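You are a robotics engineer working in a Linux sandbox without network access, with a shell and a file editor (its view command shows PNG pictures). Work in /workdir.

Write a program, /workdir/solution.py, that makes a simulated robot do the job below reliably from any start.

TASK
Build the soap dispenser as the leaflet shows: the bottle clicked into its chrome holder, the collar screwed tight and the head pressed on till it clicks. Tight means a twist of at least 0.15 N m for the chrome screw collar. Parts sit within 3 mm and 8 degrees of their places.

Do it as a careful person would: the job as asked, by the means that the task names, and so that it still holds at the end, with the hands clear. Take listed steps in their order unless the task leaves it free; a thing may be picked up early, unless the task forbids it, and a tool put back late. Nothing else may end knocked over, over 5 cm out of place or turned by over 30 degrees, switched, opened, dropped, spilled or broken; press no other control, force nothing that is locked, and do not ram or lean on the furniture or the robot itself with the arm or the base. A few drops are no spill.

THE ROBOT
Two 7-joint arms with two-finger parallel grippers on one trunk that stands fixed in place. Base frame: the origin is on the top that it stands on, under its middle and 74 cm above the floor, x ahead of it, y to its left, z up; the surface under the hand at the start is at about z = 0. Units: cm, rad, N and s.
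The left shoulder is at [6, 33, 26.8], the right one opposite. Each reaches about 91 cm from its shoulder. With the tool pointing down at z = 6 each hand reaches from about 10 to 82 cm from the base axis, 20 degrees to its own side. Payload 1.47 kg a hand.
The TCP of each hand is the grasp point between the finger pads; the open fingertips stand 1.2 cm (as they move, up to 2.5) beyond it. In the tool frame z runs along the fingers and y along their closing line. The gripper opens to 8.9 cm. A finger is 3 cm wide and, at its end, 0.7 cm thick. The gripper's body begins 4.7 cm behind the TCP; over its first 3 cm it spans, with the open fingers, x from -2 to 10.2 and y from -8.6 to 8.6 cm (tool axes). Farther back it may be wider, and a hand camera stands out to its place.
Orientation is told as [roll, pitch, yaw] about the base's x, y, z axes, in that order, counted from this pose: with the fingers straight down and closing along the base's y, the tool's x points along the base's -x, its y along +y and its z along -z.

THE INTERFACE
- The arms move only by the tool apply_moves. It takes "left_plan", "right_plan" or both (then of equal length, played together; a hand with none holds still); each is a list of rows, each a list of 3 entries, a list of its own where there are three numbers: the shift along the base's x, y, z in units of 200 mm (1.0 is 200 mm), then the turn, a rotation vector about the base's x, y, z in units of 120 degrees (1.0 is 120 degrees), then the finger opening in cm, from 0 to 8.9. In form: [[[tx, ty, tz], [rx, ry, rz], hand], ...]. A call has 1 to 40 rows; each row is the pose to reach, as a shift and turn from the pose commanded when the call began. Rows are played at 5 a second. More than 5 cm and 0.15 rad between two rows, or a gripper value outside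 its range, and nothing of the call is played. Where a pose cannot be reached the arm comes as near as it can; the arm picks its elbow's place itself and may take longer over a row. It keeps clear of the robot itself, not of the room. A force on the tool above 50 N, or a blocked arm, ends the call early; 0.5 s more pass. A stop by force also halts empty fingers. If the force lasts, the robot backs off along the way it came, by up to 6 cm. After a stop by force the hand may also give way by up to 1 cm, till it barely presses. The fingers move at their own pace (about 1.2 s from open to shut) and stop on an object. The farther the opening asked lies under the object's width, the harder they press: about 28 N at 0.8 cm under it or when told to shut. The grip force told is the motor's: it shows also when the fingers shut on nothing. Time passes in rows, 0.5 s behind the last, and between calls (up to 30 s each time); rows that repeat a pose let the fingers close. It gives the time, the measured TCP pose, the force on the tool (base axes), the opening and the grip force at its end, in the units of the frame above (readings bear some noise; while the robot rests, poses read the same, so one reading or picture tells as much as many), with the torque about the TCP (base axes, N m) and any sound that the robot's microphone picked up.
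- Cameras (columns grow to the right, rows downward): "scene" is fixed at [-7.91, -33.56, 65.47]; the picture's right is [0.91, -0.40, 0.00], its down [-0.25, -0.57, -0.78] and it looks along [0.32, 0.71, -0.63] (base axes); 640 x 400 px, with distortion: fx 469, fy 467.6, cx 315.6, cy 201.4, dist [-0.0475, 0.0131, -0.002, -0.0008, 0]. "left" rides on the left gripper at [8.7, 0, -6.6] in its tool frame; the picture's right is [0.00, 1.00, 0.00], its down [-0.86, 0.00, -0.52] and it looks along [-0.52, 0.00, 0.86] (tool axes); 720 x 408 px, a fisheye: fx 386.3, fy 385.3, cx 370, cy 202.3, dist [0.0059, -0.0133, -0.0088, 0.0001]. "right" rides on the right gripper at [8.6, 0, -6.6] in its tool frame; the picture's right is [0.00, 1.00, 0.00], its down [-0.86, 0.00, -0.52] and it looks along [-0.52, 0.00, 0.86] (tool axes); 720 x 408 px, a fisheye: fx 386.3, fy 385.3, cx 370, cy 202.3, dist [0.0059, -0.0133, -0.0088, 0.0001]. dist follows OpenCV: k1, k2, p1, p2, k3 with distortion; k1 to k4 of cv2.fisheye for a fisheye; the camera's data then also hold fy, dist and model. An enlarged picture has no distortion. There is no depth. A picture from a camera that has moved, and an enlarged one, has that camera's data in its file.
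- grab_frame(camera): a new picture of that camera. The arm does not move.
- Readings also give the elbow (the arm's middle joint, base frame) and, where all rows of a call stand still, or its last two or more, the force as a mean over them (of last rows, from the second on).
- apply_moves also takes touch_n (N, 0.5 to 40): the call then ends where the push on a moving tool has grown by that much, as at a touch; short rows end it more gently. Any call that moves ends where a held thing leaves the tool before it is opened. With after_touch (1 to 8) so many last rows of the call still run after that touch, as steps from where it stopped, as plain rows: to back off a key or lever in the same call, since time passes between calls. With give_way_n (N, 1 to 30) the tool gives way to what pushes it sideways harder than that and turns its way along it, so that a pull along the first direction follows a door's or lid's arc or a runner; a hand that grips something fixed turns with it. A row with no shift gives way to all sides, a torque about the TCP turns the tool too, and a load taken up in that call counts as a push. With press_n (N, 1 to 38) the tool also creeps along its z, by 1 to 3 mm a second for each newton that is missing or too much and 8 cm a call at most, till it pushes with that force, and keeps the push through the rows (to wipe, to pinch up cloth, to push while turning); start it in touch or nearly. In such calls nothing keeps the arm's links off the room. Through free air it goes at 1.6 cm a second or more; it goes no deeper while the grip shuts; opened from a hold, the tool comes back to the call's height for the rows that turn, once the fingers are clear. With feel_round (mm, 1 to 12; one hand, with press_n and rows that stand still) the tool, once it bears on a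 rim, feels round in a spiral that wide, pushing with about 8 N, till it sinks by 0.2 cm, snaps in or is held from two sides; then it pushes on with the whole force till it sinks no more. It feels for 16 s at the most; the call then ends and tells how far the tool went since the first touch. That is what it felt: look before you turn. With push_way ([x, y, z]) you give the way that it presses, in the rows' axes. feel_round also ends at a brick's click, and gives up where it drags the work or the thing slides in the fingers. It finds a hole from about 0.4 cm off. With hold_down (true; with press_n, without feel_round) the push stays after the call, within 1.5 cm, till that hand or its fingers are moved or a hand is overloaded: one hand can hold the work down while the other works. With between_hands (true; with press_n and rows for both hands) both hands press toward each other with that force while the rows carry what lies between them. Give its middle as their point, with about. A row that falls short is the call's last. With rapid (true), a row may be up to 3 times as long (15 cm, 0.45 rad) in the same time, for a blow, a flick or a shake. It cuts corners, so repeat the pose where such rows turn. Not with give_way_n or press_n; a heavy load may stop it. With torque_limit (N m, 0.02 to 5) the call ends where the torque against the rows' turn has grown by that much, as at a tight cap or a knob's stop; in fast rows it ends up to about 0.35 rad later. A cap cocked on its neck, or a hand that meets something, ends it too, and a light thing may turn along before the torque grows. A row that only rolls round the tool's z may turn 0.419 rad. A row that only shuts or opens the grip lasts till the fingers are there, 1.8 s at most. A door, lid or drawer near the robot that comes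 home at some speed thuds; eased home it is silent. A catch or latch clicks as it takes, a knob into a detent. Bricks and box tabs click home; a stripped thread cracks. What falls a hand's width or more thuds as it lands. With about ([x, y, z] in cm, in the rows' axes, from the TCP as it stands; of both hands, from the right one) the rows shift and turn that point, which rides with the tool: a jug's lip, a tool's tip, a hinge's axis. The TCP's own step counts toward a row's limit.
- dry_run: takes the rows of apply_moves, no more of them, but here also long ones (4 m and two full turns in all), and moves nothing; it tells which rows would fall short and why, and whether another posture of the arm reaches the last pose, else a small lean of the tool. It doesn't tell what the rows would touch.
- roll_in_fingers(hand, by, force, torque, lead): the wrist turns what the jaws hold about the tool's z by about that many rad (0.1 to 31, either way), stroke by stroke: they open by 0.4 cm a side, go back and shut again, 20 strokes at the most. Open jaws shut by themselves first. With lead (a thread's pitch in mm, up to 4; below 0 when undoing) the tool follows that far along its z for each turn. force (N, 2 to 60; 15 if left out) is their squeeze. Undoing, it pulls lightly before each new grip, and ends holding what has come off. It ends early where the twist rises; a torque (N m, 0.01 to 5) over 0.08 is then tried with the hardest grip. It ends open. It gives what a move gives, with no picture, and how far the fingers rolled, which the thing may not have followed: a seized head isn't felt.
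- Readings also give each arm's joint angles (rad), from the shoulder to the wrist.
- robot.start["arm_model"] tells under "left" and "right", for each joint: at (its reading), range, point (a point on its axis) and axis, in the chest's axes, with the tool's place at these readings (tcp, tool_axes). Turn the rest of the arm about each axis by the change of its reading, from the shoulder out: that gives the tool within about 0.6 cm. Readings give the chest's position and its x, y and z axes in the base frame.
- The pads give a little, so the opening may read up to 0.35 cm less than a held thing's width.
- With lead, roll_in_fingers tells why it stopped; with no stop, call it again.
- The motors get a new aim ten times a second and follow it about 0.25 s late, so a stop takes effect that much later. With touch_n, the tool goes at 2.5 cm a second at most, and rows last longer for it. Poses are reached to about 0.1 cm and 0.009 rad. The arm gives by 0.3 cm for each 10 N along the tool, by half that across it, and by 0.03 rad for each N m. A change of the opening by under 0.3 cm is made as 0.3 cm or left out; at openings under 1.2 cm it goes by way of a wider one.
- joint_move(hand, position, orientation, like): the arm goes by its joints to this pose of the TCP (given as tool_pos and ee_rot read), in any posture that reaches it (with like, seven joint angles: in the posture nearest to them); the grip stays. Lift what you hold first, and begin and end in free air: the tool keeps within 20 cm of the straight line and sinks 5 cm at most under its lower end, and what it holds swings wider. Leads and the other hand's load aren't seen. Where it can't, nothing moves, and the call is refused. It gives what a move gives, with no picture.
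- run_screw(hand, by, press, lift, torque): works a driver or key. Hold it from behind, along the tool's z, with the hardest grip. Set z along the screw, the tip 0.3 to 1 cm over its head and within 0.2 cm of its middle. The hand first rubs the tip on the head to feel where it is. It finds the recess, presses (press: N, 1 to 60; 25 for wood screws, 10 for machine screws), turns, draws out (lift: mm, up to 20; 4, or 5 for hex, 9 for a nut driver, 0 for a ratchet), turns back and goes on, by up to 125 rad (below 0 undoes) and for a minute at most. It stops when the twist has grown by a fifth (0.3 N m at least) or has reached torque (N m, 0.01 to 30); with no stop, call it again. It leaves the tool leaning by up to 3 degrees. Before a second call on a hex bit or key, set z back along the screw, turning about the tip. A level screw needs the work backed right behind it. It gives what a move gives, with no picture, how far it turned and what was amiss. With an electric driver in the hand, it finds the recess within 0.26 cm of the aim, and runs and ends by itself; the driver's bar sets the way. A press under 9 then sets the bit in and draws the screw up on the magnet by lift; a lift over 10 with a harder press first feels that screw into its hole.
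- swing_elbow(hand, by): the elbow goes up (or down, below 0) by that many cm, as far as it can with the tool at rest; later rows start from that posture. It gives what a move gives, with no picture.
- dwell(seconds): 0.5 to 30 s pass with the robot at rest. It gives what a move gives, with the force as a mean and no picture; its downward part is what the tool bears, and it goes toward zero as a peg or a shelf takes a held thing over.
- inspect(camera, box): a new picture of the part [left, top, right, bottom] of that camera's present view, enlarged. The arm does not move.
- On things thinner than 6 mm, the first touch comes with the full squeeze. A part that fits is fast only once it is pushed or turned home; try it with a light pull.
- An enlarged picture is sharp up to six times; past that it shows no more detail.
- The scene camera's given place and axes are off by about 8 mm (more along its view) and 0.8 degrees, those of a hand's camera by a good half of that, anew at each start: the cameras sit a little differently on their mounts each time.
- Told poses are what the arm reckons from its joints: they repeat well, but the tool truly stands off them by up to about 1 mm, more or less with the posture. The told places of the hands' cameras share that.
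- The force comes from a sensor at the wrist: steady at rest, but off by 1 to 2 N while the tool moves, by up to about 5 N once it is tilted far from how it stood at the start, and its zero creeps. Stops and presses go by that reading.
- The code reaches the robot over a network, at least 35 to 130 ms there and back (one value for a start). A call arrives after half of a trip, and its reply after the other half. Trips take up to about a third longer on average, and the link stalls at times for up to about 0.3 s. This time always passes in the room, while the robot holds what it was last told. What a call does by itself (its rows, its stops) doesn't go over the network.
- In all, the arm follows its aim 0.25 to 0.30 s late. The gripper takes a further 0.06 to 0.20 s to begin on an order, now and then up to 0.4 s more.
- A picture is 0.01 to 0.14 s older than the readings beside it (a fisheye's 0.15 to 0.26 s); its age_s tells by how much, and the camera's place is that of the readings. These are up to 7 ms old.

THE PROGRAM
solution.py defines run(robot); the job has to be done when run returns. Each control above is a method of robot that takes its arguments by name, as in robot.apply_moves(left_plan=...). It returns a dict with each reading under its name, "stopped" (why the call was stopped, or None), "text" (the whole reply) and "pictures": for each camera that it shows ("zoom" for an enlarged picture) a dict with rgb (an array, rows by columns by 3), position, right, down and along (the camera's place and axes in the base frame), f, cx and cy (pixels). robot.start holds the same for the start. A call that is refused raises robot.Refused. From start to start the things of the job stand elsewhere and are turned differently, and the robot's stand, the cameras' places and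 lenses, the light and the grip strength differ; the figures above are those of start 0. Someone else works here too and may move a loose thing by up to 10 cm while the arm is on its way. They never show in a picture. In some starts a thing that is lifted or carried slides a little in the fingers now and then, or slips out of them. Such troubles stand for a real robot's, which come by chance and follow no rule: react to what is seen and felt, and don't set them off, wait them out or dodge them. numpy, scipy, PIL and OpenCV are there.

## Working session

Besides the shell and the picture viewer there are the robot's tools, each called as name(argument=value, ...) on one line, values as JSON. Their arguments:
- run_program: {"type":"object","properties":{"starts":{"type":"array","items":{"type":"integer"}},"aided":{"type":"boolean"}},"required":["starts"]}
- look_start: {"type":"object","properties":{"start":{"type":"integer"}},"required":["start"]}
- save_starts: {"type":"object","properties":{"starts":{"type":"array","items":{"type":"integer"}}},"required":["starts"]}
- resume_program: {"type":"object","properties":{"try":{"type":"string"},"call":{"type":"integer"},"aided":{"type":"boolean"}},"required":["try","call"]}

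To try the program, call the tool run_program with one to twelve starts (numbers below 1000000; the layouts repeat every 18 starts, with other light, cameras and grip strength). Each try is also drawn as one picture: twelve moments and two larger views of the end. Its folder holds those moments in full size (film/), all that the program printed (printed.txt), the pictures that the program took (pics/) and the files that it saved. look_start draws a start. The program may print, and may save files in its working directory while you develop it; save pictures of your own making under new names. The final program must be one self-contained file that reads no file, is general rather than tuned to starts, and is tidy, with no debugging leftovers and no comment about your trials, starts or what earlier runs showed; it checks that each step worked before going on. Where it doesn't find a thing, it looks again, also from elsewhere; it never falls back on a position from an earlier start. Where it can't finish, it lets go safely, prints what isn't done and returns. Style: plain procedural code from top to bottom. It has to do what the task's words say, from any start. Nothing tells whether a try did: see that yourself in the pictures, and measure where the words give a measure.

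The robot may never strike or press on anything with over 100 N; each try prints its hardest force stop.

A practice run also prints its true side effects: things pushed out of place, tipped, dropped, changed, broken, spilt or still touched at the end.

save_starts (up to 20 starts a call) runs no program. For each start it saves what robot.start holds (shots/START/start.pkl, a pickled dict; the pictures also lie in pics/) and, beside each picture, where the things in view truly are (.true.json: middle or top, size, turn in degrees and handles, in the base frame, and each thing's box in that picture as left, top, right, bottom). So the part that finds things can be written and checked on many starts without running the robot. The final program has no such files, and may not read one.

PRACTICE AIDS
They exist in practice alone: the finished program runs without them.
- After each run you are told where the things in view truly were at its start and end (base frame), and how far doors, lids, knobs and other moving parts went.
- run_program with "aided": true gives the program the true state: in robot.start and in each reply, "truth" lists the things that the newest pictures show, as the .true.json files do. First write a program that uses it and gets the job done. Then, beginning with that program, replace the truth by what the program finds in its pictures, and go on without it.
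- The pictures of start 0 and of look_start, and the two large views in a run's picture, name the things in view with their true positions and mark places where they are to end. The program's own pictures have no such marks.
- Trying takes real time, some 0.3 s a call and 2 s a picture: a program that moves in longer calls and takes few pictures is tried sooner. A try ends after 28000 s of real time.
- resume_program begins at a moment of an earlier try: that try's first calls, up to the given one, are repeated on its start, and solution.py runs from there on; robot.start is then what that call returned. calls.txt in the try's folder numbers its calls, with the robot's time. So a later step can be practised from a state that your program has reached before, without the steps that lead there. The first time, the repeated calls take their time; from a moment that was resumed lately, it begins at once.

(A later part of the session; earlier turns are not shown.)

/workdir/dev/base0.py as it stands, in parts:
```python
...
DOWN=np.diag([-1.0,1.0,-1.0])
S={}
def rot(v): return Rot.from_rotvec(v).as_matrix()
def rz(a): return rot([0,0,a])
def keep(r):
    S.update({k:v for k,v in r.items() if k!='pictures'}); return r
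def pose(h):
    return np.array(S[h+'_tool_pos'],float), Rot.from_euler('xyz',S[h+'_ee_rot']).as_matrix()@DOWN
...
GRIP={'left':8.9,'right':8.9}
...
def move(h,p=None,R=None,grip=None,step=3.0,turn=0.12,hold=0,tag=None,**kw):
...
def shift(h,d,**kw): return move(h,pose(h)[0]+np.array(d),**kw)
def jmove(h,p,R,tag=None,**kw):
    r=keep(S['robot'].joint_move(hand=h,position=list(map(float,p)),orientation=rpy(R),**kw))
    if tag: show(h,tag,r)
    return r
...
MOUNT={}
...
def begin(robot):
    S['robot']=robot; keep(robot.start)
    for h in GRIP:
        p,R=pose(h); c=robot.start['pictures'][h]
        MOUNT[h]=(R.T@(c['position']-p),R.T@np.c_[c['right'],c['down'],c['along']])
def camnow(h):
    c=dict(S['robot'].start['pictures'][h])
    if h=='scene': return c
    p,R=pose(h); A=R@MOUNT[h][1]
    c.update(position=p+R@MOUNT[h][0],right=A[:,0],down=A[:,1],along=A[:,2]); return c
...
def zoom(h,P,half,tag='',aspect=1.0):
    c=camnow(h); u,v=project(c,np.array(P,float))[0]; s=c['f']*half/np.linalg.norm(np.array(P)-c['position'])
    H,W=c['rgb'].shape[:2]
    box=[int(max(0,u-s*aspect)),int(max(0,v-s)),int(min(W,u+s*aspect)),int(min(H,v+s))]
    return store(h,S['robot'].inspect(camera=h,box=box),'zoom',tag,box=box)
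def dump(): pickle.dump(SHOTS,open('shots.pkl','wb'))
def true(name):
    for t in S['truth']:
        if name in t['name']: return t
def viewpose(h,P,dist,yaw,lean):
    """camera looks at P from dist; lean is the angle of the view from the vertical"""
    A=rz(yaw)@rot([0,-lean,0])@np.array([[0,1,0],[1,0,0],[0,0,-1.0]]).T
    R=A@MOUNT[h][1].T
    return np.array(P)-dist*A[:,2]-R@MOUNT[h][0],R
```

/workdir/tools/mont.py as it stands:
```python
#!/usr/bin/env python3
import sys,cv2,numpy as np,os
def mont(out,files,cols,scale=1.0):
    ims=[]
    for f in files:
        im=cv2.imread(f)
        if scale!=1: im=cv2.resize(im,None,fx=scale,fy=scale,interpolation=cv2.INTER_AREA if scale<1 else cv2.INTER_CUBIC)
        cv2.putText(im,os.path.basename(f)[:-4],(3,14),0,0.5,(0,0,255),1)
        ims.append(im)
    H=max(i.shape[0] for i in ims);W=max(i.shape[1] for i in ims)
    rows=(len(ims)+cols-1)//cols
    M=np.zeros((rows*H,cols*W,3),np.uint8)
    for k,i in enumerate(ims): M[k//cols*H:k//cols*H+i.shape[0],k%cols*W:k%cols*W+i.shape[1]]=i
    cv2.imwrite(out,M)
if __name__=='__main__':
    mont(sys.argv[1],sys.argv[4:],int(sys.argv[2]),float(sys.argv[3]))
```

View /tmp/a.png

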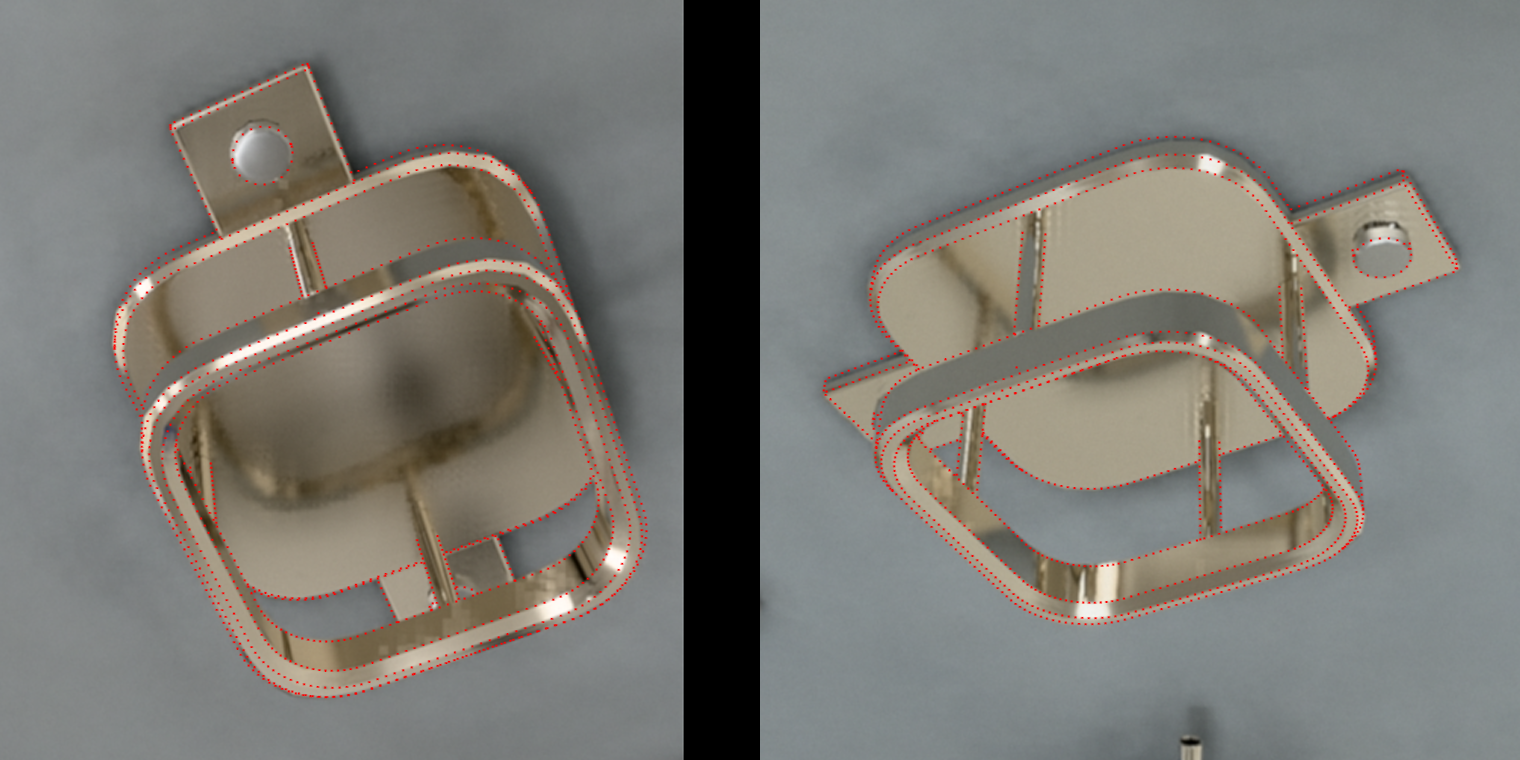

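```bash
cd /workdir; cat >> dev/base0.py <<'EOF'
def extra(r):
    return {k:v for k,v in r.items() if k not in('text','truth','pictures','chest position','chest axes') and not k.startswith(('left_','right_')) and 'joints allow' not in k and v is not None}
def tipz(o): return np.interp(o,[0,1.5,3.5,6,8.9],[2.48,2.53,2.47,2.1,1.27])
def tilted(az,t):
    "camera toward -az; t>0: fingers point toward az"
    return rz(az)@rot([0,-t,0])@DOWN
def settle(h,p,R=None):
    for i in range(5):
        if np.linalg.norm((pose(h)[0]-p)[:2])<0.04: break
        shift(h,(np.array(p)-pose(h)[0])*0.7)
UP=np.array([0,0,1.0])
def tell(n):
    t=true(n); print('   TRUE',n,t and (t['centre'],t['yaw'],t['tilt'],t['foot_top_z']))
H=np.array([30.0,-19.0,0])
def watch(z=12,half=7,tag=''): zoom('left',H+UP*z,half,tag)
EOF
cat > dev/e3.py <<'EOF'
def run(robot):
    begin(robot); h='right'
    jmove('left',*viewpose('left',H+UP*12,36,-1.75,1.35))
    c=np.array([14.6,-10.1,2.9]); az=np.radians(28.7)
    jmove(h,c+UP*12,tilted(az+np.pi,0),tag='over')
    move(h,c+UP*0.5); move(h,grip=5.0,tag='grip'); shift(h,UP*8)
    c=np.array([16,-6,2.9]); az=np.radians(70)
    jmove(h,c+UP*9,tilted(az,0),tag='turned'); move(h,c+UP*1.2); move(h,c,touch_n=4,tag='down'); move(h,grip=8.9); shift(h,UP*8)
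    watch(); tell('bottle')
    a=rz(az)[:,0]; R=tilted(az,-np.pi/4); g=c+a*0.8+UP*0.4
    jmove(h,g+UP*9,R,tag='pre'); move(h,g); move(h,grip=5.0,tag='grip'); shift(h,UP*12,tag='lift')
    R=tilted(0,np.pi/4); g=H+UP*(0.55+5.7+0.8)+[-0.4,0,0]
    jmove(h,g+UP*9,R,tag='over'); move(h,g+UP*4.0); settle(h,g+UP*4.0); watch(7,9); tell('bottle')
    shift(h,-UP*4.5,step=0.3,touch_n=6,tag='in'); watch(7,9); tell('bottle')
    move(h,grip=8.0,tag='open'); shift(h,-R[:,2]*7); shift(h,UP*8); watch(7,9); tell('bottle')
    jmove(h,H+UP*18,tilted(0.5,0)); move(h,grip=2.4); move(h,H+UP*15.5)
    shift(h,-UP*1.5,step=0.1,touch_n=3,tag='touch')
    for f in (10,20,30,37):
        move(h,hold=6,press_n=f,tag='press %d'%f); tell('bottle')
    shift(h,UP*5); watch(7,9); tell('bottle')
    # seal
    c=np.array([30.5,-6.01,0]); R=tilted(0.6,0)
    move(h,c+UP*20,R,grip=5.5); move(h,c+UP*(tipz(3.8)+0.2)); settle(h,c+UP*(tipz(3.8)+0.2))
    move(h,grip=3.6,tag='grip'); zoom(h,c+UP*.9,3); shift(h,UP*16,tag='lift'); zoom(h,c+UP*16.9,3); tell('seal')
    g=H+UP*(11.95-0.6+tipz(3.8)+0.2)
    move(h,g+UP*4); move(h,g+UP*1.2); settle(h,g+UP*1.2); watch(12,3.5); zoom(h,H+UP*12.5,3.5); tell('seal')
    shift(h,-UP*1.6,step=0.1,touch_n=3,tag='touch'); watch(12,3.5); tell('seal')
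    move(h,hold=6,press_n=8,tag='press'); tell('seal')
    move(h,grip=5.5,tag='open'); shift(h,UP*4); watch(12,3.5); tell('seal')
    dump()
EOF
cat dev/base0.py dev/e3.py > solution.py
```

```text
(no output)
```

run_program(starts=[15], aided=true)

```text
start 15: the program crashed; ended at 27 s after 16 calls; force stops 0; side effects: dp bottle is still touched; picture: runs/007_start15/film.png
truly, at the start (base frame, cm): blue neck seal middle [30.5, -6.0, 0.5], turned -176.0 degrees; white pump chamber middle [49.7, -42.4, 1.0], turned -34.0 degrees; steel valve ball middle [27.6, -33.7, 2.5], turned -84.0 degrees; steel pump spring middle [15.8, -31.1, 1.3], turned -63.0 degrees; green pump piston middle [32.5, -35.9, 4.2], turned -84.0 degrees; frosted square bottle middle [14.6, -10.1, 2.9], turned -178.0 degrees; chrome screw collar middle [48.5, -11.2, 1.7], turned -8.0 degrees; chrome pump head middle [44.8, -25.7, 1.4], turned -121.0 degrees; leaflet middle [64.0, -8.2, 13.3], turned -86.0 degrees; wash bag middle [48.4, -71.8, 6.3], turned 6.0 degrees; pump parts board middle [30.8, -40.3, 4.4], turned -84.0 degrees
truly, at the end (base frame, cm): blue neck seal middle [30.5, -6.0, 0.5], turned -176.0 degrees; white pump chamber middle [49.7, -42.4, 1.0], turned -34.0 degrees; steel valve ball middle [27.6, -33.7, 2.5], turned -84.0 degrees; steel pump spring middle [15.8, -31.1, 1.3], turned -63.0 degrees; green pump piston middle [32.5, -35.9, 4.2], turned -84.0 degrees; frosted square bottle middle [16.0, -6.0, 15.0], turned -24.0 degrees; chrome screw collar middle [48.5, -11.2, 1.7], turned -8.0 degrees; chrome pump head middle [44.8, -25.7, 1.4], turned -121.0 degrees; leaflet middle [64.0, -8.2, 13.3], turned -86.0 degrees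; wash bag middle [48.5, 34.1, 6.3], turned -6.0 degrees; pump parts board middle [30.8, -40.3, 4.4], turned -84.0 degrees
over [14.61, -10.07, 14.89] [0.0, 0.0, -2.641] F [0.4, -0.2, 0.4] M [0.02, 0.05, 0.0] o 8.87 0.1 {'t': 7.7}
grip [14.6, -10.13, 3.39] [0.002, 0.0, -2.639] F [-0.2, -1.0, 3.2] M [-0.02, 0.02, -0.03] o 5.76 27.5 {'t': 11.2}
turned [16.01, -5.99, 11.9] [0.006, 0.002, 1.22] F [-0.2, -0.2, -1.8] M [0.06, -0.04, 0.01] o 5.76 27.2 {'t': 15.2}
down [15.98, -6.0, 3.42] [0.006, 0.002, 1.222] F [0.1, -0.2, -1.8] M [0.05, -0.01, 0.0] o 5.76 27.8 {'stopped': "stopped in row 1 (right hand): the force on the tool changed by as much as was asked; the commanded pose now lies on the row's line, as far along as the tool got", 't': 17.6, 'stopped in row 1 (right hand)': "the force on the tool changed by as much as was asked; the commanded pose now lies on the row's line, as far along as the tool got"}
   TRUE bottle ([16.0, -6.0, 2.9], -20.0, 90, [0.0, 5.8])
pre [16.26, -5.19, 12.3] [0.0, 0.785, 1.222] F [-0.2, -0.3, 0.6] M [0.09, -0.03, 0.02] o 8.87 0.0 {'t': 22.2}
grip [16.23, -5.33, 3.26] [0.0, 0.787, 1.222] F [0.3, 0.0, 0.6] M [0.09, -0.01, 0.01] o 5.79 28.0 {'t': 25.7}
lift [16.27, -5.35, 15.31] [-0.002, 0.785, 1.222] F [-0.1, -0.3, -1.6] M [0.12, -0.02, 0.0] o 5.79 27.7 {'t': 27.1}
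Traceback (most recent call last):
  File "solution.py", line 98, in run
    jmove(h,g+UP*9,R,tag='over'); move(h,g+UP*4.0); settle(h,g+UP*4.0); watch(7,9); tell('bottle')
    ~~~~~^^^^^^^^^^^^^^^^^^^^^^^
  File "solution.py", line 29, in jmove
    r=keep(S['robot'].joint_move(hand=h,position=list(map(float,p)),orientation=rpy(R),**kw))
           ~~~~~~~~~~~~~~~~~~~~~^^^^^^^^^^^^^^^^^^^^^^^^^^^^^^^^^^^^^^^^^^^^^^^^^^^^^^^^^^^^
Refused: it found no way there; nothing moved
```

```bash
cd /workdir; d=$(ls -d runs/*/ | tail -1); head -14 $d/printed.txt | cut -c1-300; tail -1 $d/calls.txt; tools/mont.py /tmp/a.png 4 0.55 $(ls $d/pics/*zoom.png)
```

```text
over [14.61, -10.07, 14.89] [0.0, 0.0, -2.641] F [0.4, -0.2, 0.4] M [0.02, 0.05, 0.0] o 8.87 0.1 {'t': 7.7}
grip [14.6, -10.13, 3.39] [0.002, 0.0, -2.639] F [-0.2, -1.0, 3.2] M [-0.02, 0.02, -0.03] o 5.76 27.5 {'t': 11.2}
turned [16.01, -5.99, 11.9] [0.006, 0.002, 1.22] F [-0.2, -0.2, -1.8] M [0.06, -0.04, 0.01] o 5.76 27.2 {'t': 15.2}
down [15.98, -6.0, 3.42] [0.006, 0.002, 1.222] F [0.1, -0.2, -1.8] M [0.05, -0.01, 0.0] o 5.76 27.8 {'stopped': "stopped in row 1 (right hand): the force on the tool changed by as much as was asked; the commanded pose now lies on the row's line, as far along as the tool got", 't': 17.6, 'stopped in 
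   TRUE bottle ([16.0, -6.0, 2.9], -20.0, 90, [0.0, 5.8])
pre [16.26, -5.19, 12.3] [0.0, 0.785, 1.222] F [-0.2, -0.3, 0.6] M [0.09, -0.03, 0.02] o 8.87 0.0 {'t': 22.2}
grip [16.23, -5.33, 3.26] [0.0, 0.787, 1.222] F [0.3, 0.0, 0.6] M [0.09, -0.01, 0.01] o 5.79 28.0 {'t': 25.7}
lift [16.27, -5.35, 15.31] [-0.002, 0.785, 1.222] F [-0.1, -0.3, -1.6] M [0.12, -0.02, 0.0] o 5.79 27.7 {'t': 27.1}
Traceback (most recent call last):
  File "solution.py", line 98, in run
15 27.1 s apply_moves
```

View /tmp/a.png

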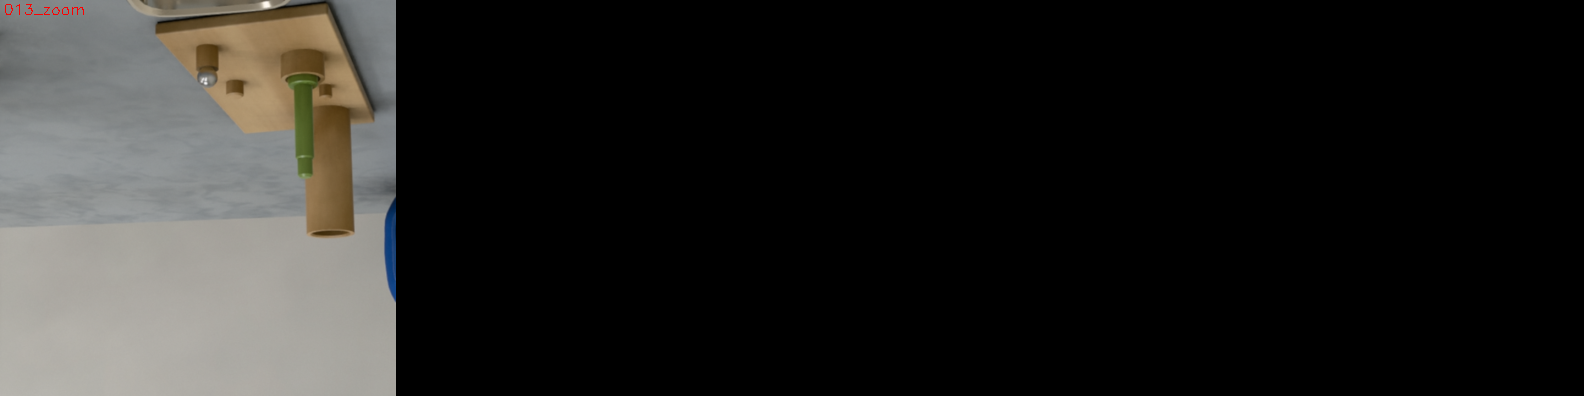

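```bash
cd /workdir; python3 - <<'EOF'
s=open('dev/e3.py').read().split('\n')
s=s[:2]+["    GRIP[h]=5.0"]+s[12:]
s='\n'.join(s).replace("R=tilted(0,np.pi/4); g=H+UP*(0.55+5.7+0.8)+[-0.4,0,0]","R=tilted(np.pi,np.pi/4); g=H+UP*(0.55+5.7+0.75)+[0.35,0,0]")
open('dev/e4.py','w').write(s)
b=open('dev/base0.py').read()
b=b.replace("""        p,R=pose(h); c=robot.start['pictures'][h]
        MOUNT[h]=(R.T@(c['position']-p),R.T@np.c_[c['right'],c['down'],c['along']])""","""        MOUNT[h]=(np.array([8.65,0,-6.62]),rot([-0.4252,-0.4252,1.5277]))""")
b=b.replace("c=dict(S['robot'].start['pictures'][h])","c=dict(f=386.3,fy=385.3,cx=370,cy=202.3,dist=[0.0059,-0.0133,-0.0088,0.0001],model='fisheye',rgb=np.zeros((408,720)))")
b=b.replace("and 'joints allow' not in k","and 'joints allow' not in k and not k.startswith('stopped in')")
open('dev/base0.py','w').write(b)
EOF
head -6 dev/e4.py; cat dev/base0.py dev/e4.py > solution.py
```

```text
def run(robot):
    begin(robot); h='right'
    GRIP[h]=5.0
    jmove(h,g+UP*9,R,tag='over'); move(h,g+UP*4.0); settle(h,g+UP*4.0); watch(7,9); tell('bottle')
    shift(h,-UP*4.5,step=0.3,touch_n=6,tag='in'); watch(7,9); tell('bottle')
    move(h,grip=8.0,tag='open'); shift(h,-R[:,2]*7); shift(h,UP*8); watch(7,9); tell('bottle')
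```

resume_program(try="007_start15", call=15, aided=true)

```text
start 15: the program crashed; ended at 27 s after 0 calls; force stops 0; side effects: dp bottle is still touched; picture: runs/008_start15/film.png
truly, at the start (base frame, cm): blue neck seal middle [30.5, -6.0, 0.5], turned -176.0 degrees; white pump chamber middle [49.7, -42.4, 1.0], turned -34.0 degrees; steel valve ball middle [27.6, -33.7, 2.5], turned -84.0 degrees; steel pump spring middle [15.8, -31.1, 1.3], turned -63.0 degrees; green pump piston middle [32.5, -35.9, 4.2], turned -84.0 degrees; frosted square bottle middle [14.6, -10.1, 2.9], turned -178.0 degrees; chrome screw collar middle [48.5, -11.2, 1.7], turned -8.0 degrees; chrome pump head middle [44.8, -25.7, 1.4], turned -121.0 degrees; leaflet middle [64.0, -8.2, 13.3], turned -86.0 degrees; wash bag middle [48.4, -71.8, 6.3], turned 6.0 degrees; pump parts board middle [30.8, -40.3, 4.4], turned -84.0 degrees
truly, at the end (base frame, cm): blue neck seal middle [30.5, -6.0, 0.5], turned -176.0 degrees; white pump chamber middle [49.7, -42.4, 1.0], turned -34.0 degrees; steel valve ball middle [27.6, -33.7, 2.5], turned -84.0 degrees; steel pump spring middle [15.8, -31.1, 1.3], turned -63.0 degrees; green pump piston middle [32.5, -35.9, 4.2], turned -84.0 degrees; frosted square bottle middle [16.0, -6.0, 15.0], turned -21.0 degrees; chrome screw collar middle [48.5, -11.2, 1.7], turned -8.0 degrees; chrome pump head middle [44.8, -25.7, 1.4], turned -121.0 degrees; leaflet middle [64.0, -8.2, 13.3], turned -86.0 degrees; wash bag middle [48.5, 34.1, 6.3], turned -6.0 degrees; pump parts board middle [30.8, -40.3, 4.4], turned -84.0 degrees
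Traceback (most recent call last):
  File "solution.py", line 88, in run
    jmove(h,g+UP*9,R,tag='over'); move(h,g+UP*4.0); settle(h,g+UP*4.0); watch(7,9); tell('bottle')
            ^
UnboundLocalError: cannot access local variable 'g' where it is not associated with a value
```

```bash
cd /workdir; d=$(ls -d runs/*/ | tail -1); tail -1 $d/calls.txt; tools/mont.py /tmp/a.png 5 0.5 $(ls $d/pics/*zoom.png)
```

```text
15 27.1 s apply_movesls: cannot access 'runs/008_start15//pics/*zoom.png': No such file or directory
Traceback (most recent call last):
  File "/workdir/tools/mont.py", line 16, in <module>
    mont(sys.argv[1],sys.argv[4:],int(sys.argv[2]),float(sys.argv[3]))
    ~~~~^^^^^^^^^^^^^^^^^^^^^^^^^^^^^^^^^^^^^^^^^^^^^^^^^^^^^^^^^^^^^^
  File "/workdir/tools/mont.py", line 10, in mont
    H=max(i.shape[0] for i in ims);W=max(i.shape[1] for i in ims)
ValueError: max() iterable argument is empty
```

View /tmp/a.png

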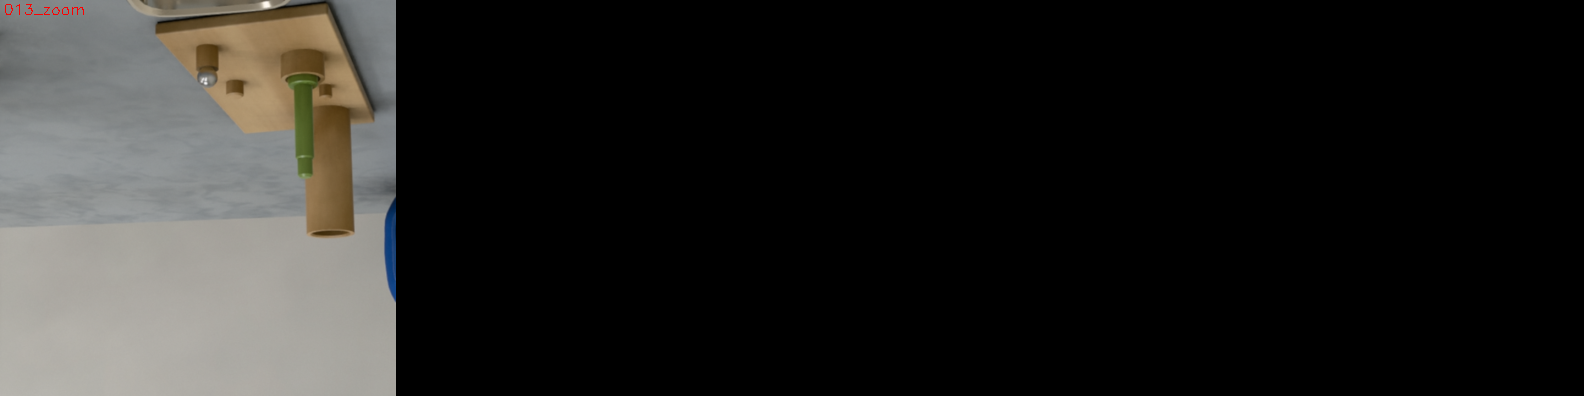

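```bash
cd /workdir; sed -i 's/    GRIP\[h\]=5.0/    GRIP[h]=5.0; R=tilted(np.pi,np.pi\/4); g=H+UP*(0.55+5.7+0.75)+[0.35,0,0]/' dev/e4.py; cat dev/base0.py dev/e4.py > solution.py
```

```text
(no output)
```

resume_program(try="007_start15", call=15, aided=true)

```text
start 15: the program ran to its end; ended at 79 s after 40 calls; force stops 0; side effects: none; picture: runs/009_start15/film.png
truly, at the start (base frame, cm): blue neck seal middle [30.5, -6.0, 0.5], turned -176.0 degrees; white pump chamber middle [49.7, -42.4, 1.0], turned -34.0 degrees; steel valve ball middle [27.6, -33.7, 2.5], turned -84.0 degrees; steel pump spring middle [15.8, -31.1, 1.3], turned -63.0 degrees; green pump piston middle [32.5, -35.9, 4.2], turned -84.0 degrees; frosted square bottle middle [14.6, -10.1, 2.9], turned -178.0 degrees; chrome screw collar middle [48.5, -11.2, 1.7], turned -8.0 degrees; chrome pump head middle [44.8, -25.7, 1.4], turned -121.0 degrees; leaflet middle [64.0, -8.2, 13.3], turned -86.0 degrees; wash bag middle [48.4, -71.8, 6.3], turned 6.0 degrees; pump parts board middle [30.8, -40.3, 4.4], turned -84.0 degrees
truly, at the end (base frame, cm): blue neck seal middle [30.1, -19.0, 12.2], turned -176.0 degrees; white pump chamber middle [49.7, -42.4, 1.0], turned -34.0 degrees; steel valve ball middle [27.6, -33.7, 2.5], turned -84.0 degrees; steel pump spring middle [15.8, -31.1, 1.3], turned -63.0 degrees; green pump piston middle [32.5, -35.9, 4.2], turned -84.0 degrees; frosted square bottle middle [30.0, -19.0, 6.2], turned 0.0 degrees; chrome screw collar middle [48.5, -11.2, 1.7], turned -8.0 degrees; chrome pump head middle [44.8, -25.7, 1.4], turned -121.0 degrees; pump parts board middle [30.8, -40.3, 4.4], turned -84.0 degrees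; leaflet middle [64.0, -8.2, 13.3], turned -86.0 degrees; wash bag middle [48.5, 34.1, 6.3], turned -6.0 degrees
row 15 (right hand): the force on the tool changed by as much as was asked; the commanded pose now lies on the row's line, as far along as the tool got", 't': 35.9}
   TRUE bottle ([30.0, -19.0, 6.3], 0.0, 0, [0.6, 12.0])
open [30.34, -18.98, 7.08] [0.0, -0.787, 3.137] F [0.1, 0.2, 0.3] M [-0.01, -0.01, 0.04] o 7.96 0.0 {'t': 37.2}
   TRUE bottle ([30.0, -19.0, 6.3], 0.0, 0, [0.6, 12.0])
touch [30.03, -18.96, 14.55] [0.002, -0.002, 0.499] F [-0.1, 0.0, 0.8] M [-0.01, 0.0, 0.01] o 2.36 0.0 {'stopped': "stopped in row 12 (right hand): the force on the tool changed by as much as was asked; the commanded pose now lies on the row's line, as far along as the tool got", 't': 48.2}
press 10 [30.1, -18.94, 14.55] [0.0, -0.002, 0.501] F [-1.5, -1.0, 9.6] M [-0.02, 0.06, 0.01] o 2.36 0.0 {'t': 50.2}
   TRUE bottle ([30.0, -18.9, 6.3], 0.0, 0, [0.6, 12.0])
press 20 [30.04, -18.98, 14.42] [0.0, 0.0, 0.499] F [-7.6, -4.4, 20.8] M [-0.07, 0.17, 0.0] o 2.43 2.2 {'t': 52.2, 'heard': 'snap'}
   TRUE bottle ([30.0, -19.0, 6.2], 0.0, 0, [0.5, 11.9])
press 30 [30.05, -18.87, 14.43] [0.0, 0.0, 0.503] F [-9.5, -3.1, 30.2] M [-0.11, 0.3, -0.04] o 1.99 6.8 {'t': 54.7}
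   TRUE bottle ([30.0, -19.0, 6.2], 0.0, 0, [0.5, 11.9])
press 37 [30.06, -18.89, 14.39] [0.002, 0.002, 0.503] F [-13.0, -5.0, 38.2] M [-0.1, 0.36, -0.04] o 2.28 4.7 {'t': 57.3}
   TRUE bottle ([30.0, -19.0, 6.2], 0.0, 0, [0.5, 11.9])
   TRUE bottle ([30.0, -19.0, 6.2], 0.0, 0, [0.5, 11.9])
grip [30.52, -6.1, 2.65] [0.0, 0.003, 0.602] F [-0.2, 0.1, 0.2] M [-0.02, -0.04, 0.01] o 3.76 17.4 {'t': 66.9}
lift [30.47, -6.07, 18.66] [0.0, 0.003, 0.602] F [-0.1, 0.2, -0.2] M [-0.01, -0.01, 0.0] o 3.76 17.9 {'t': 68.8}
   TRUE seal ([30.5, -6.1, 16.5], -176.0, 0, [16.0, 16.9])
   TRUE seal ([30.0, -19.0, 13.0], -176.0, 0, [12.5, 13.4])
touch [30.06, -18.98, 14.42] [0.0, 0.003, 0.602] F [0.1, 0.1, 0.2] M [-0.01, -0.02, 0.02] o 3.76 17.8 {'stopped': "stopped in row 11 (right hand): the force on the tool changed by as much as was asked; the commanded pose now lies on the row's line, as far along as the tool got", 't': 74.0}
   TRUE seal ([30.1, -19.0, 12.2], -176.0, 0, [11.8, 12.7])
press [30.07, -18.97, 14.4] [-0.002, 0.003, 0.602] F [-3.3, -1.4, 7.9] M [-0.02, 0.01, 0.02] o 3.76 17.4 {'t': 76.0}
   TRUE seal ([30.1, -19.0, 12.2], -176.0, 0, [11.8, 12.7])
open [30.07, -18.97, 14.4] [-0.002, 0.003, 0.602] F [-0.1, -0.1, 0.0] M [0.02, -0.02, 0.02] o 5.43 0.0 {'t': 77.9}
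   TRUE seal ([30.1, -19.0, 12.2], -176.0, 0, [11.8, 12.7])
```

```bash
cd /workdir; d=$(ls -d runs/*/ | tail -1); tail -1 $d/calls.txt; tools/mont.py /tmp/a.png 5 0.5 $(ls $d/pics/*zoom.png)
```

```text
55 78.9 s inspect
```

View /tmp/a.png

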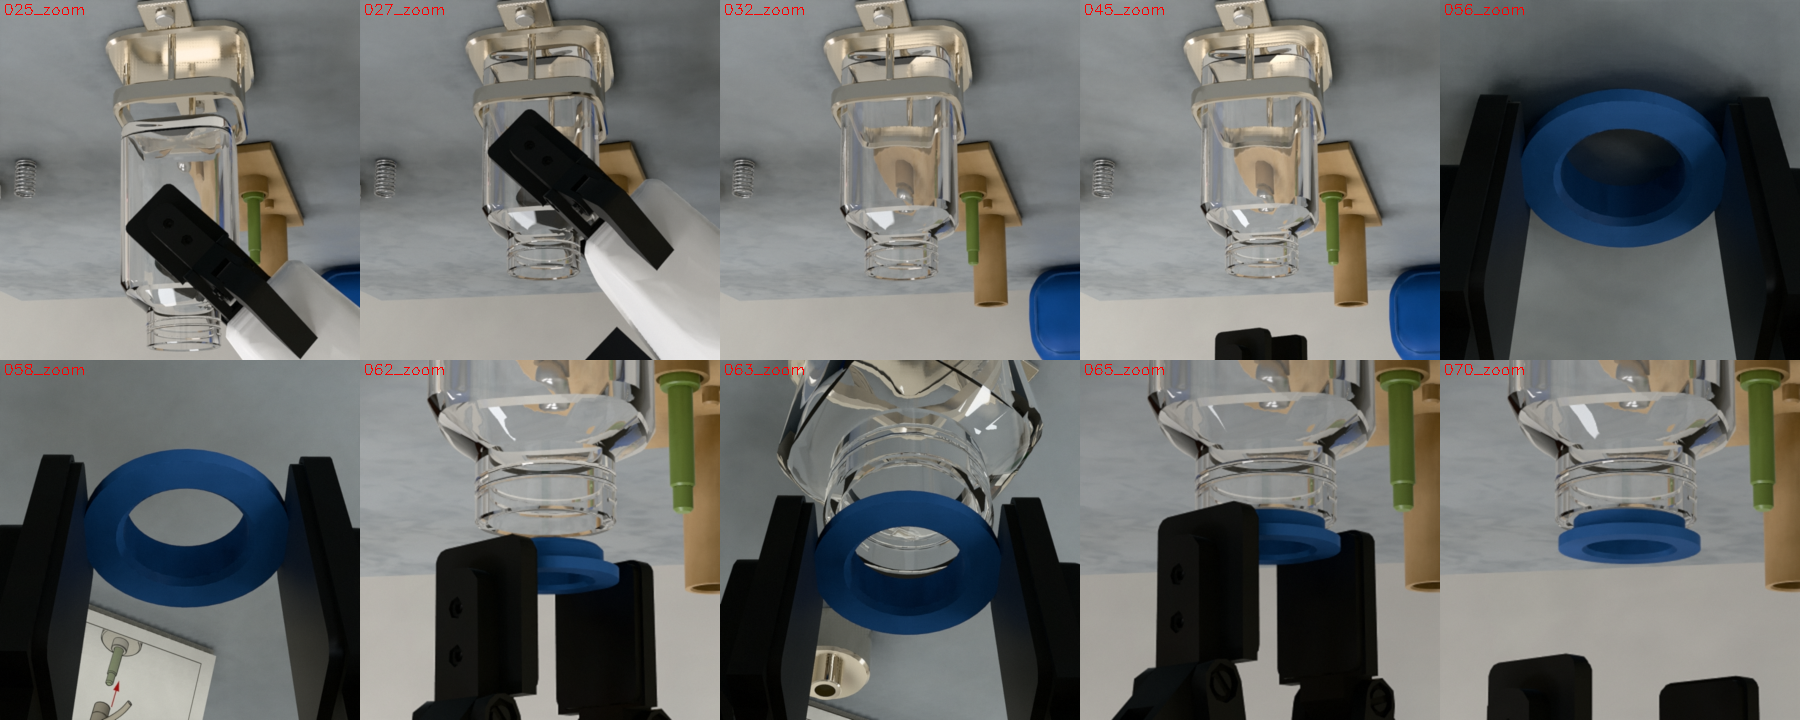

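```bash
cd /workdir; cat >> dev/base0.py <<'EOF'
def show(h,tag,r):
    e=extra(r)
    if 'stopped' in e: e['stopped']=e['stopped'].replace("the force on the tool changed by as much as was asked; the commanded pose now lies on the row's line, as far along as the tool got","TOUCH")
    print(tag,S[h+'_tool_pos'],'F',S[h+'_force'],'M',S[h+'_moment'],'o',S[h+'_opening'],S[h+'_gripper_force'],e)
EOF
cat > dev/e5.py <<'EOF'
def run(robot):
    begin(robot); h='right'; keep(robot.dwell(seconds=0.5))
    R=tilted(0.6,0)
    move(h,H+UP*15.8,R,grip=2.0,hold=3)
    shift(h,-UP*1.5,step=0.1,touch_n=3,tag='touch'); tell('seal')
    for f in (6,12,25):
        move(h,hold=6,press_n=f,tag='press %d'%f); tell('seal')
    shift(h,UP*8); watch(12,3.5)
    # chamber
    tip=np.array([52.77,-37.9,0.28]); az=np.radians(235.7); el=np.radians(7.3); a=rz(az)@[np.cos(el),0,np.sin(el)]
    n=rz(az)@[-np.sin(el),0,np.cos(el)]
    th=np.radians(25)
    R=tilted(az,-(th-el)); 
    d=(0.3+0.15+1.3*np.tan(th)+1.5/np.cos(th)); c=tip+a*(11-d)
    g=c-R[:,2]*(tipz(2.2)-0.7)
    jmove(h,g+UP*12,R,tag='pre'); move(h,grip=5); move(h,g); settle(h,g); move(h,grip=1.4,tag='grip'); 
    O=np.c_[n,np.cross(a,n),a]; p,R=pose(h); Rr=O.T@R; pr=O.T@(p-tip)
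    shift(h,UP*24,tag='lift'); zoom(h,c+UP*24-a*3,7); tell('chamber')
    O=rz(np.radians(200)); R=O@Rr; g=H+UP*(12.2+0.3-11)+O@pr
    jmove(h,g+UP*16,R,tag='over'); watch(18,10); tell('chamber')
    move(h,g+UP*5.5); settle(h,g+UP*5.5); watch(14,5); tell('chamber')
    shift(h,-UP*2.6,step=0.1,touch_n=3,tag='touch'); watch(14,5); tell('chamber')
    move(h,grip=2.8,tag='open'); watch(14,5); tell('chamber')
    move(h,grip=5,tag='open'); shift(h,-R[:,2]*6); watch(14,5); tell('chamber')
    R=tilted(0.6,0); jmove(h,H+UP*22,R); move(h,H+UP*16,grip=2.0,hold=3)
    shift(h,-UP*1.5,step=0.1,touch_n=3,tag='touch'); tell('chamber')
    for f in (8,25):
        move(h,hold=6,press_n=f,tag='press %d'%f); tell('chamber')
    shift(h,UP*5)
    # ball
    c=np.array([27.62,-33.7,2.45]); g=c+UP*(2.53-0.45); R=tilted(-0.2,0)
    move(h,[*g[:2],20],R,grip=3); move(h,g); settle(h,g); zoom(h,c,2); move(h,grip=0.8,tag='grip'); shift(h,UP*15); zoom(h,c+UP*15,2); tell('ball')
    g=H+UP*(12.5+2.53+0.1); move(h,g+UP*4); move(h,g); settle(h,g); zoom(h,H+UP*12.7,2.5); move(h,grip=1.7,tag='open'); shift(h,UP*5); tell('ball')
    # spring
    c=np.array([15.8,-31.1,0]); g=c+UP*(2.53+1.4); R=tilted(1.7,0)
    try: jmove(h,[*g[:2],20],R)
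    except robot.Refused as e: print(e); dump(); return
    move(h,grip=3); move(h,g,tag='at'); settle(h,g); move(h,grip=1.3,tag='grip'); shift(h,UP*15); zoom(h,c+UP*16.3,2.3); tell('spring')
    g=H+UP*(12.5+2.53+1.4+0.4); jmove(h,g+UP*4,R); move(h,g); settle(h,g); zoom(h,H+UP*13.5,2.8); watch(13,3); tell('spring')
    shift(h,-UP*1.7,step=0.1,touch_n=3,tag='touch'); tell('spring'); move(h,grip=2.4,tag='open'); shift(h,UP*5); tell('spring')
    dump()
EOF
cat dev/base0.py dev/e5.py > solution.py
```

```text
(no output)
```

resume_program(try="009_start15", call=55, aided=true)

```text
start 15: the program crashed; ended at 106 s after 19 calls; force stops 0; side effects: dp chamber is still touched; picture: runs/010_start15/film.png
truly, at the start (base frame, cm): blue neck seal middle [30.5, -6.0, 0.5], turned -176.0 degrees; white pump chamber middle [49.7, -42.4, 1.0], turned -34.0 degrees; steel valve ball middle [27.6, -33.7, 2.5], turned -84.0 degrees; steel pump spring middle [15.8, -31.1, 1.3], turned -63.0 degrees; green pump piston middle [32.5, -35.9, 4.2], turned -84.0 degrees; frosted square bottle middle [14.6, -10.1, 2.9], turned -178.0 degrees; chrome screw collar middle [48.5, -11.2, 1.7], turned -8.0 degrees; chrome pump head middle [44.8, -25.7, 1.4], turned -121.0 degrees; leaflet middle [64.0, -8.2, 13.3], turned -86.0 degrees; wash bag middle [48.4, -71.8, 6.3], turned 6.0 degrees; pump parts board middle [30.8, -40.3, 4.4], turned -84.0 degrees
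truly, at the end (base frame, cm): blue neck seal middle [30.1, -19.0, 12.2], turned -176.0 degrees; white pump chamber middle [49.7, -42.4, 25.0], turned -34.0 degrees; steel valve ball middle [27.6, -33.7, 2.5], turned -84.0 degrees; steel pump spring middle [15.8, -31.1, 1.3], turned -63.0 degrees; green pump piston middle [32.5, -35.9, 4.2], turned -84.0 degrees; frosted square bottle middle [30.0, -19.0, 6.2], turned 0.0 degrees; chrome screw collar middle [48.5, -11.2, 1.7], turned -8.0 degrees; chrome pump head middle [44.8, -25.7, 1.4], turned -121.0 degrees; pump parts board middle [30.8, -40.3, 4.4], turned -84.0 degrees; wash bag middle [48.4, -71.8, 6.3], turned 6.0 degrees; leaflet middle [64.0, -8.2, 13.3], turned -86.0 degrees; wash bag middle [48.5, 34.1, 6.3], turned -6.0 degrees
touch [30.05, -19.01, 15.21] F [0.3, 0.2, 0.5] M [-0.03, 0.04, 0.02] o 1.96 0.1 {'stopped': 'stopped in row 8 (right hand): TOUCH', 't': 83.5}
   TRUE seal ([30.1, -19.0, 12.2], -176.0, 0, [11.8, 12.7])
press 6 [30.04, -18.99, 15.19] F [-0.9, 0.1, 6.7] M [-0.01, 0.06, -0.02] o 1.99 0.5 {'t': 85.5}
   TRUE seal ([30.1, -19.0, 12.2], -176.0, 0, [11.7, 12.7])
press 12 [30.04, -18.98, 15.19] F [-4.9, -2.1, 12.6] M [-0.09, 0.12, -0.01] o 1.99 1.3 {'t': 87.5}
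   TRUE seal ([30.1, -19.0, 12.2], -176.0, 0, [11.7, 12.7])
press 25 [30.02, -18.97, 15.13] F [-8.7, -6.7, 24.9] M [-0.13, 0.09, -0.03] o 2.03 2.1 {'t': 89.5}
   TRUE seal ([30.1, -19.0, 12.2], -176.0, 1, [11.7, 12.7])
pre [47.84, -45.14, 15.0] F [-0.3, 0.0, 0.3] M [0.0, -0.04, 0.0] o 1.96 0.0 {'t': 96.0}
grip [47.84, -45.15, 3.02] F [0.1, -0.5, 0.6] M [0.07, 0.02, 0.02] o 2.2 27.9 {'t': 104.1}
lift [47.81, -45.12, 27.05] F [-0.1, -0.3, -0.2] M [0.07, -0.03, 0.0] o 2.2 27.4 {'t': 106.3}
   TRUE chamber ([49.7, -42.4, 25.0], -34.0, 83, [22.7, 27.3])
Traceback (most recent call last):
  File "solution.py", line 108, in run
    jmove(h,g+UP*16,R,tag='over'); watch(18,10); tell('chamber')
    ~~~~~^^^^^^^^^^^^^^^^^^^^^^^^
  File "solution.py", line 29, in jmove
    r=keep(S['robot'].joint_move(hand=h,position=list(map(float,p)),orientation=rpy(R),**kw))
           ~~~~~~~~~~~~~~~~~~~~~^^^^^^^^^^^^^^^^^^^^^^^^^^^^^^^^^^^^^^^^^^^^^^^^^^^^^^^^^^^^
Refused: it found no way there; nothing moved
```

```bash
cd /workdir; d=$(ls -d runs/*/ | tail -1); tail -1 $d/calls.txt; head -8 $d/printed.txt; tools/mont.py /tmp/a.png 5 0.5 $(ls $d/pics/*zoom.png)
```

```text
73 106.3 s inspect
touch [30.05, -19.01, 15.21] F [0.3, 0.2, 0.5] M [-0.03, 0.04, 0.02] o 1.96 0.1 {'stopped': 'stopped in row 8 (right hand): TOUCH', 't': 83.5}
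   TRUE seal ([30.1, -19.0, 12.2], -176.0, 0, [11.8, 12.7])
press 6 [30.04, -18.99, 15.19] F [-0.9, 0.1, 6.7] M [-0.01, 0.06, -0.02] o 1.99 0.5 {'t': 85.5}
   TRUE seal ([30.1, -19.0, 12.2], -176.0, 0, [11.7, 12.7])
press 12 [30.04, -18.98, 15.19] F [-4.9, -2.1, 12.6] M [-0.09, 0.12, -0.01] o 1.99 1.3 {'t': 87.5}
   TRUE seal ([30.1, -19.0, 12.2], -176.0, 0, [11.7, 12.7])
press 25 [30.02, -18.97, 15.13] F [-8.7, -6.7, 24.9] M [-0.13, 0.09, -0.03] o 2.03 2.1 {'t': 89.5}
   TRUE seal ([30.1, -19.0, 12.2], -176.0, 1, [11.7, 12.7])
```

View /tmp/a.png

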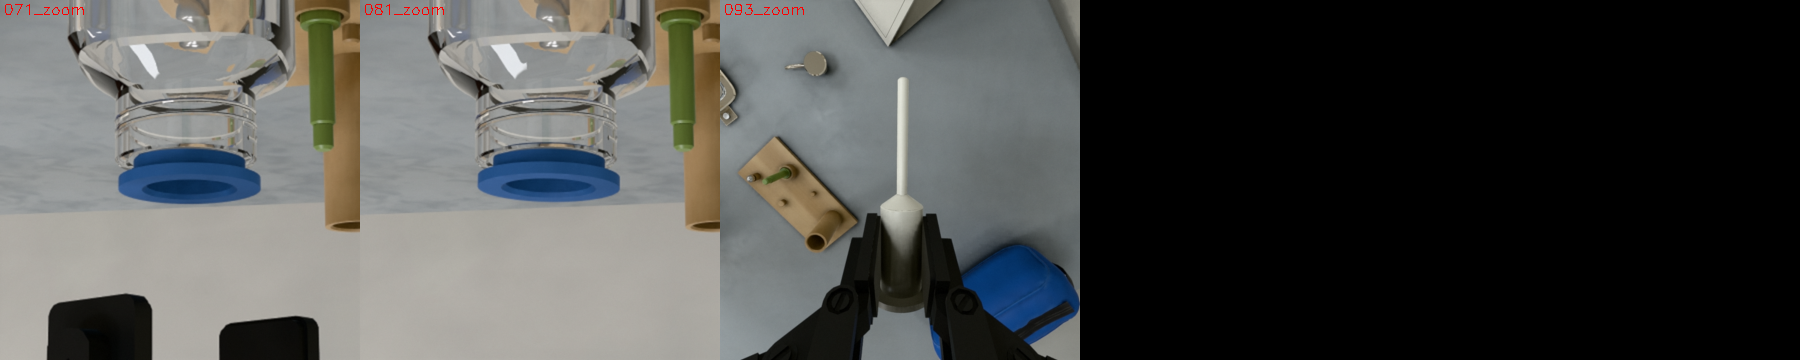

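```bash
cd /workdir; sed -n 42,55p runs/009_start15/calls.txt | tr '\n' ';'; cat > dev/e6.py <<'EOF'
def run(robot):
    begin(robot); h='right'; keep(robot.dwell(seconds=0.5)); GRIP[h]=3.6
    g=H+UP*14.8
    for dx,dy in((0,0),(-.05,0),(-.1,0),(-.2,0),(0,.1),(0,-.1)):
        move(h,g+[dx,dy,0]); settle(h,g+[dx,dy,0])
        shift(h,-UP*1.0,step=0.1,touch_n=3,tag='touch %g %g'%(dx,dy)); tell('seal'); shift(h,UP*0.8)
    for dx,dy in((0.12,0),(0,0.25)):
        move(h,g+[dx,dy,0]); settle(h,g+[dx,dy,0])
        shift(h,-UP*1.0,step=0.1,touch_n=3,tag='touch %g %g'%(dx,dy)); move(h,hold=10,press_n=6,give_way_n=1,tag='giveway'); tell('seal'); shift(h,UP*0.8)
    for dx,dy in((0.12,0),(0,0.25)):
        move(h,g+[dx,dy,0],tilted(0.6,0)); settle(h,g+[dx,dy,0])
        shift(h,-UP*1.0,step=0.1,touch_n=3,tag='touch %g %g'%(dx,dy)); move(h,hold=3,press_n=6,feel_round=3,tag='feel'); tell('seal'); watch(12,3); shift(h,UP*0.8)
    dump()
EOF
cat dev/base0.py dev/e6.py > solution.py
```

```text
42 66.9 s apply_moves;43 67.0 s inspect;44 68.8 s apply_moves;45 68.8 s inspect;46 70.4 s apply_moves;47 71.2 s apply_moves;48 71.2 s inspect;49 71.3 s inspect;50 74.0 s apply_moves;51 74.0 s inspect;52 76.0 s apply_moves;53 77.9 s apply_moves;54 78.8 s apply_moves;55 78.9 s inspect;
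```

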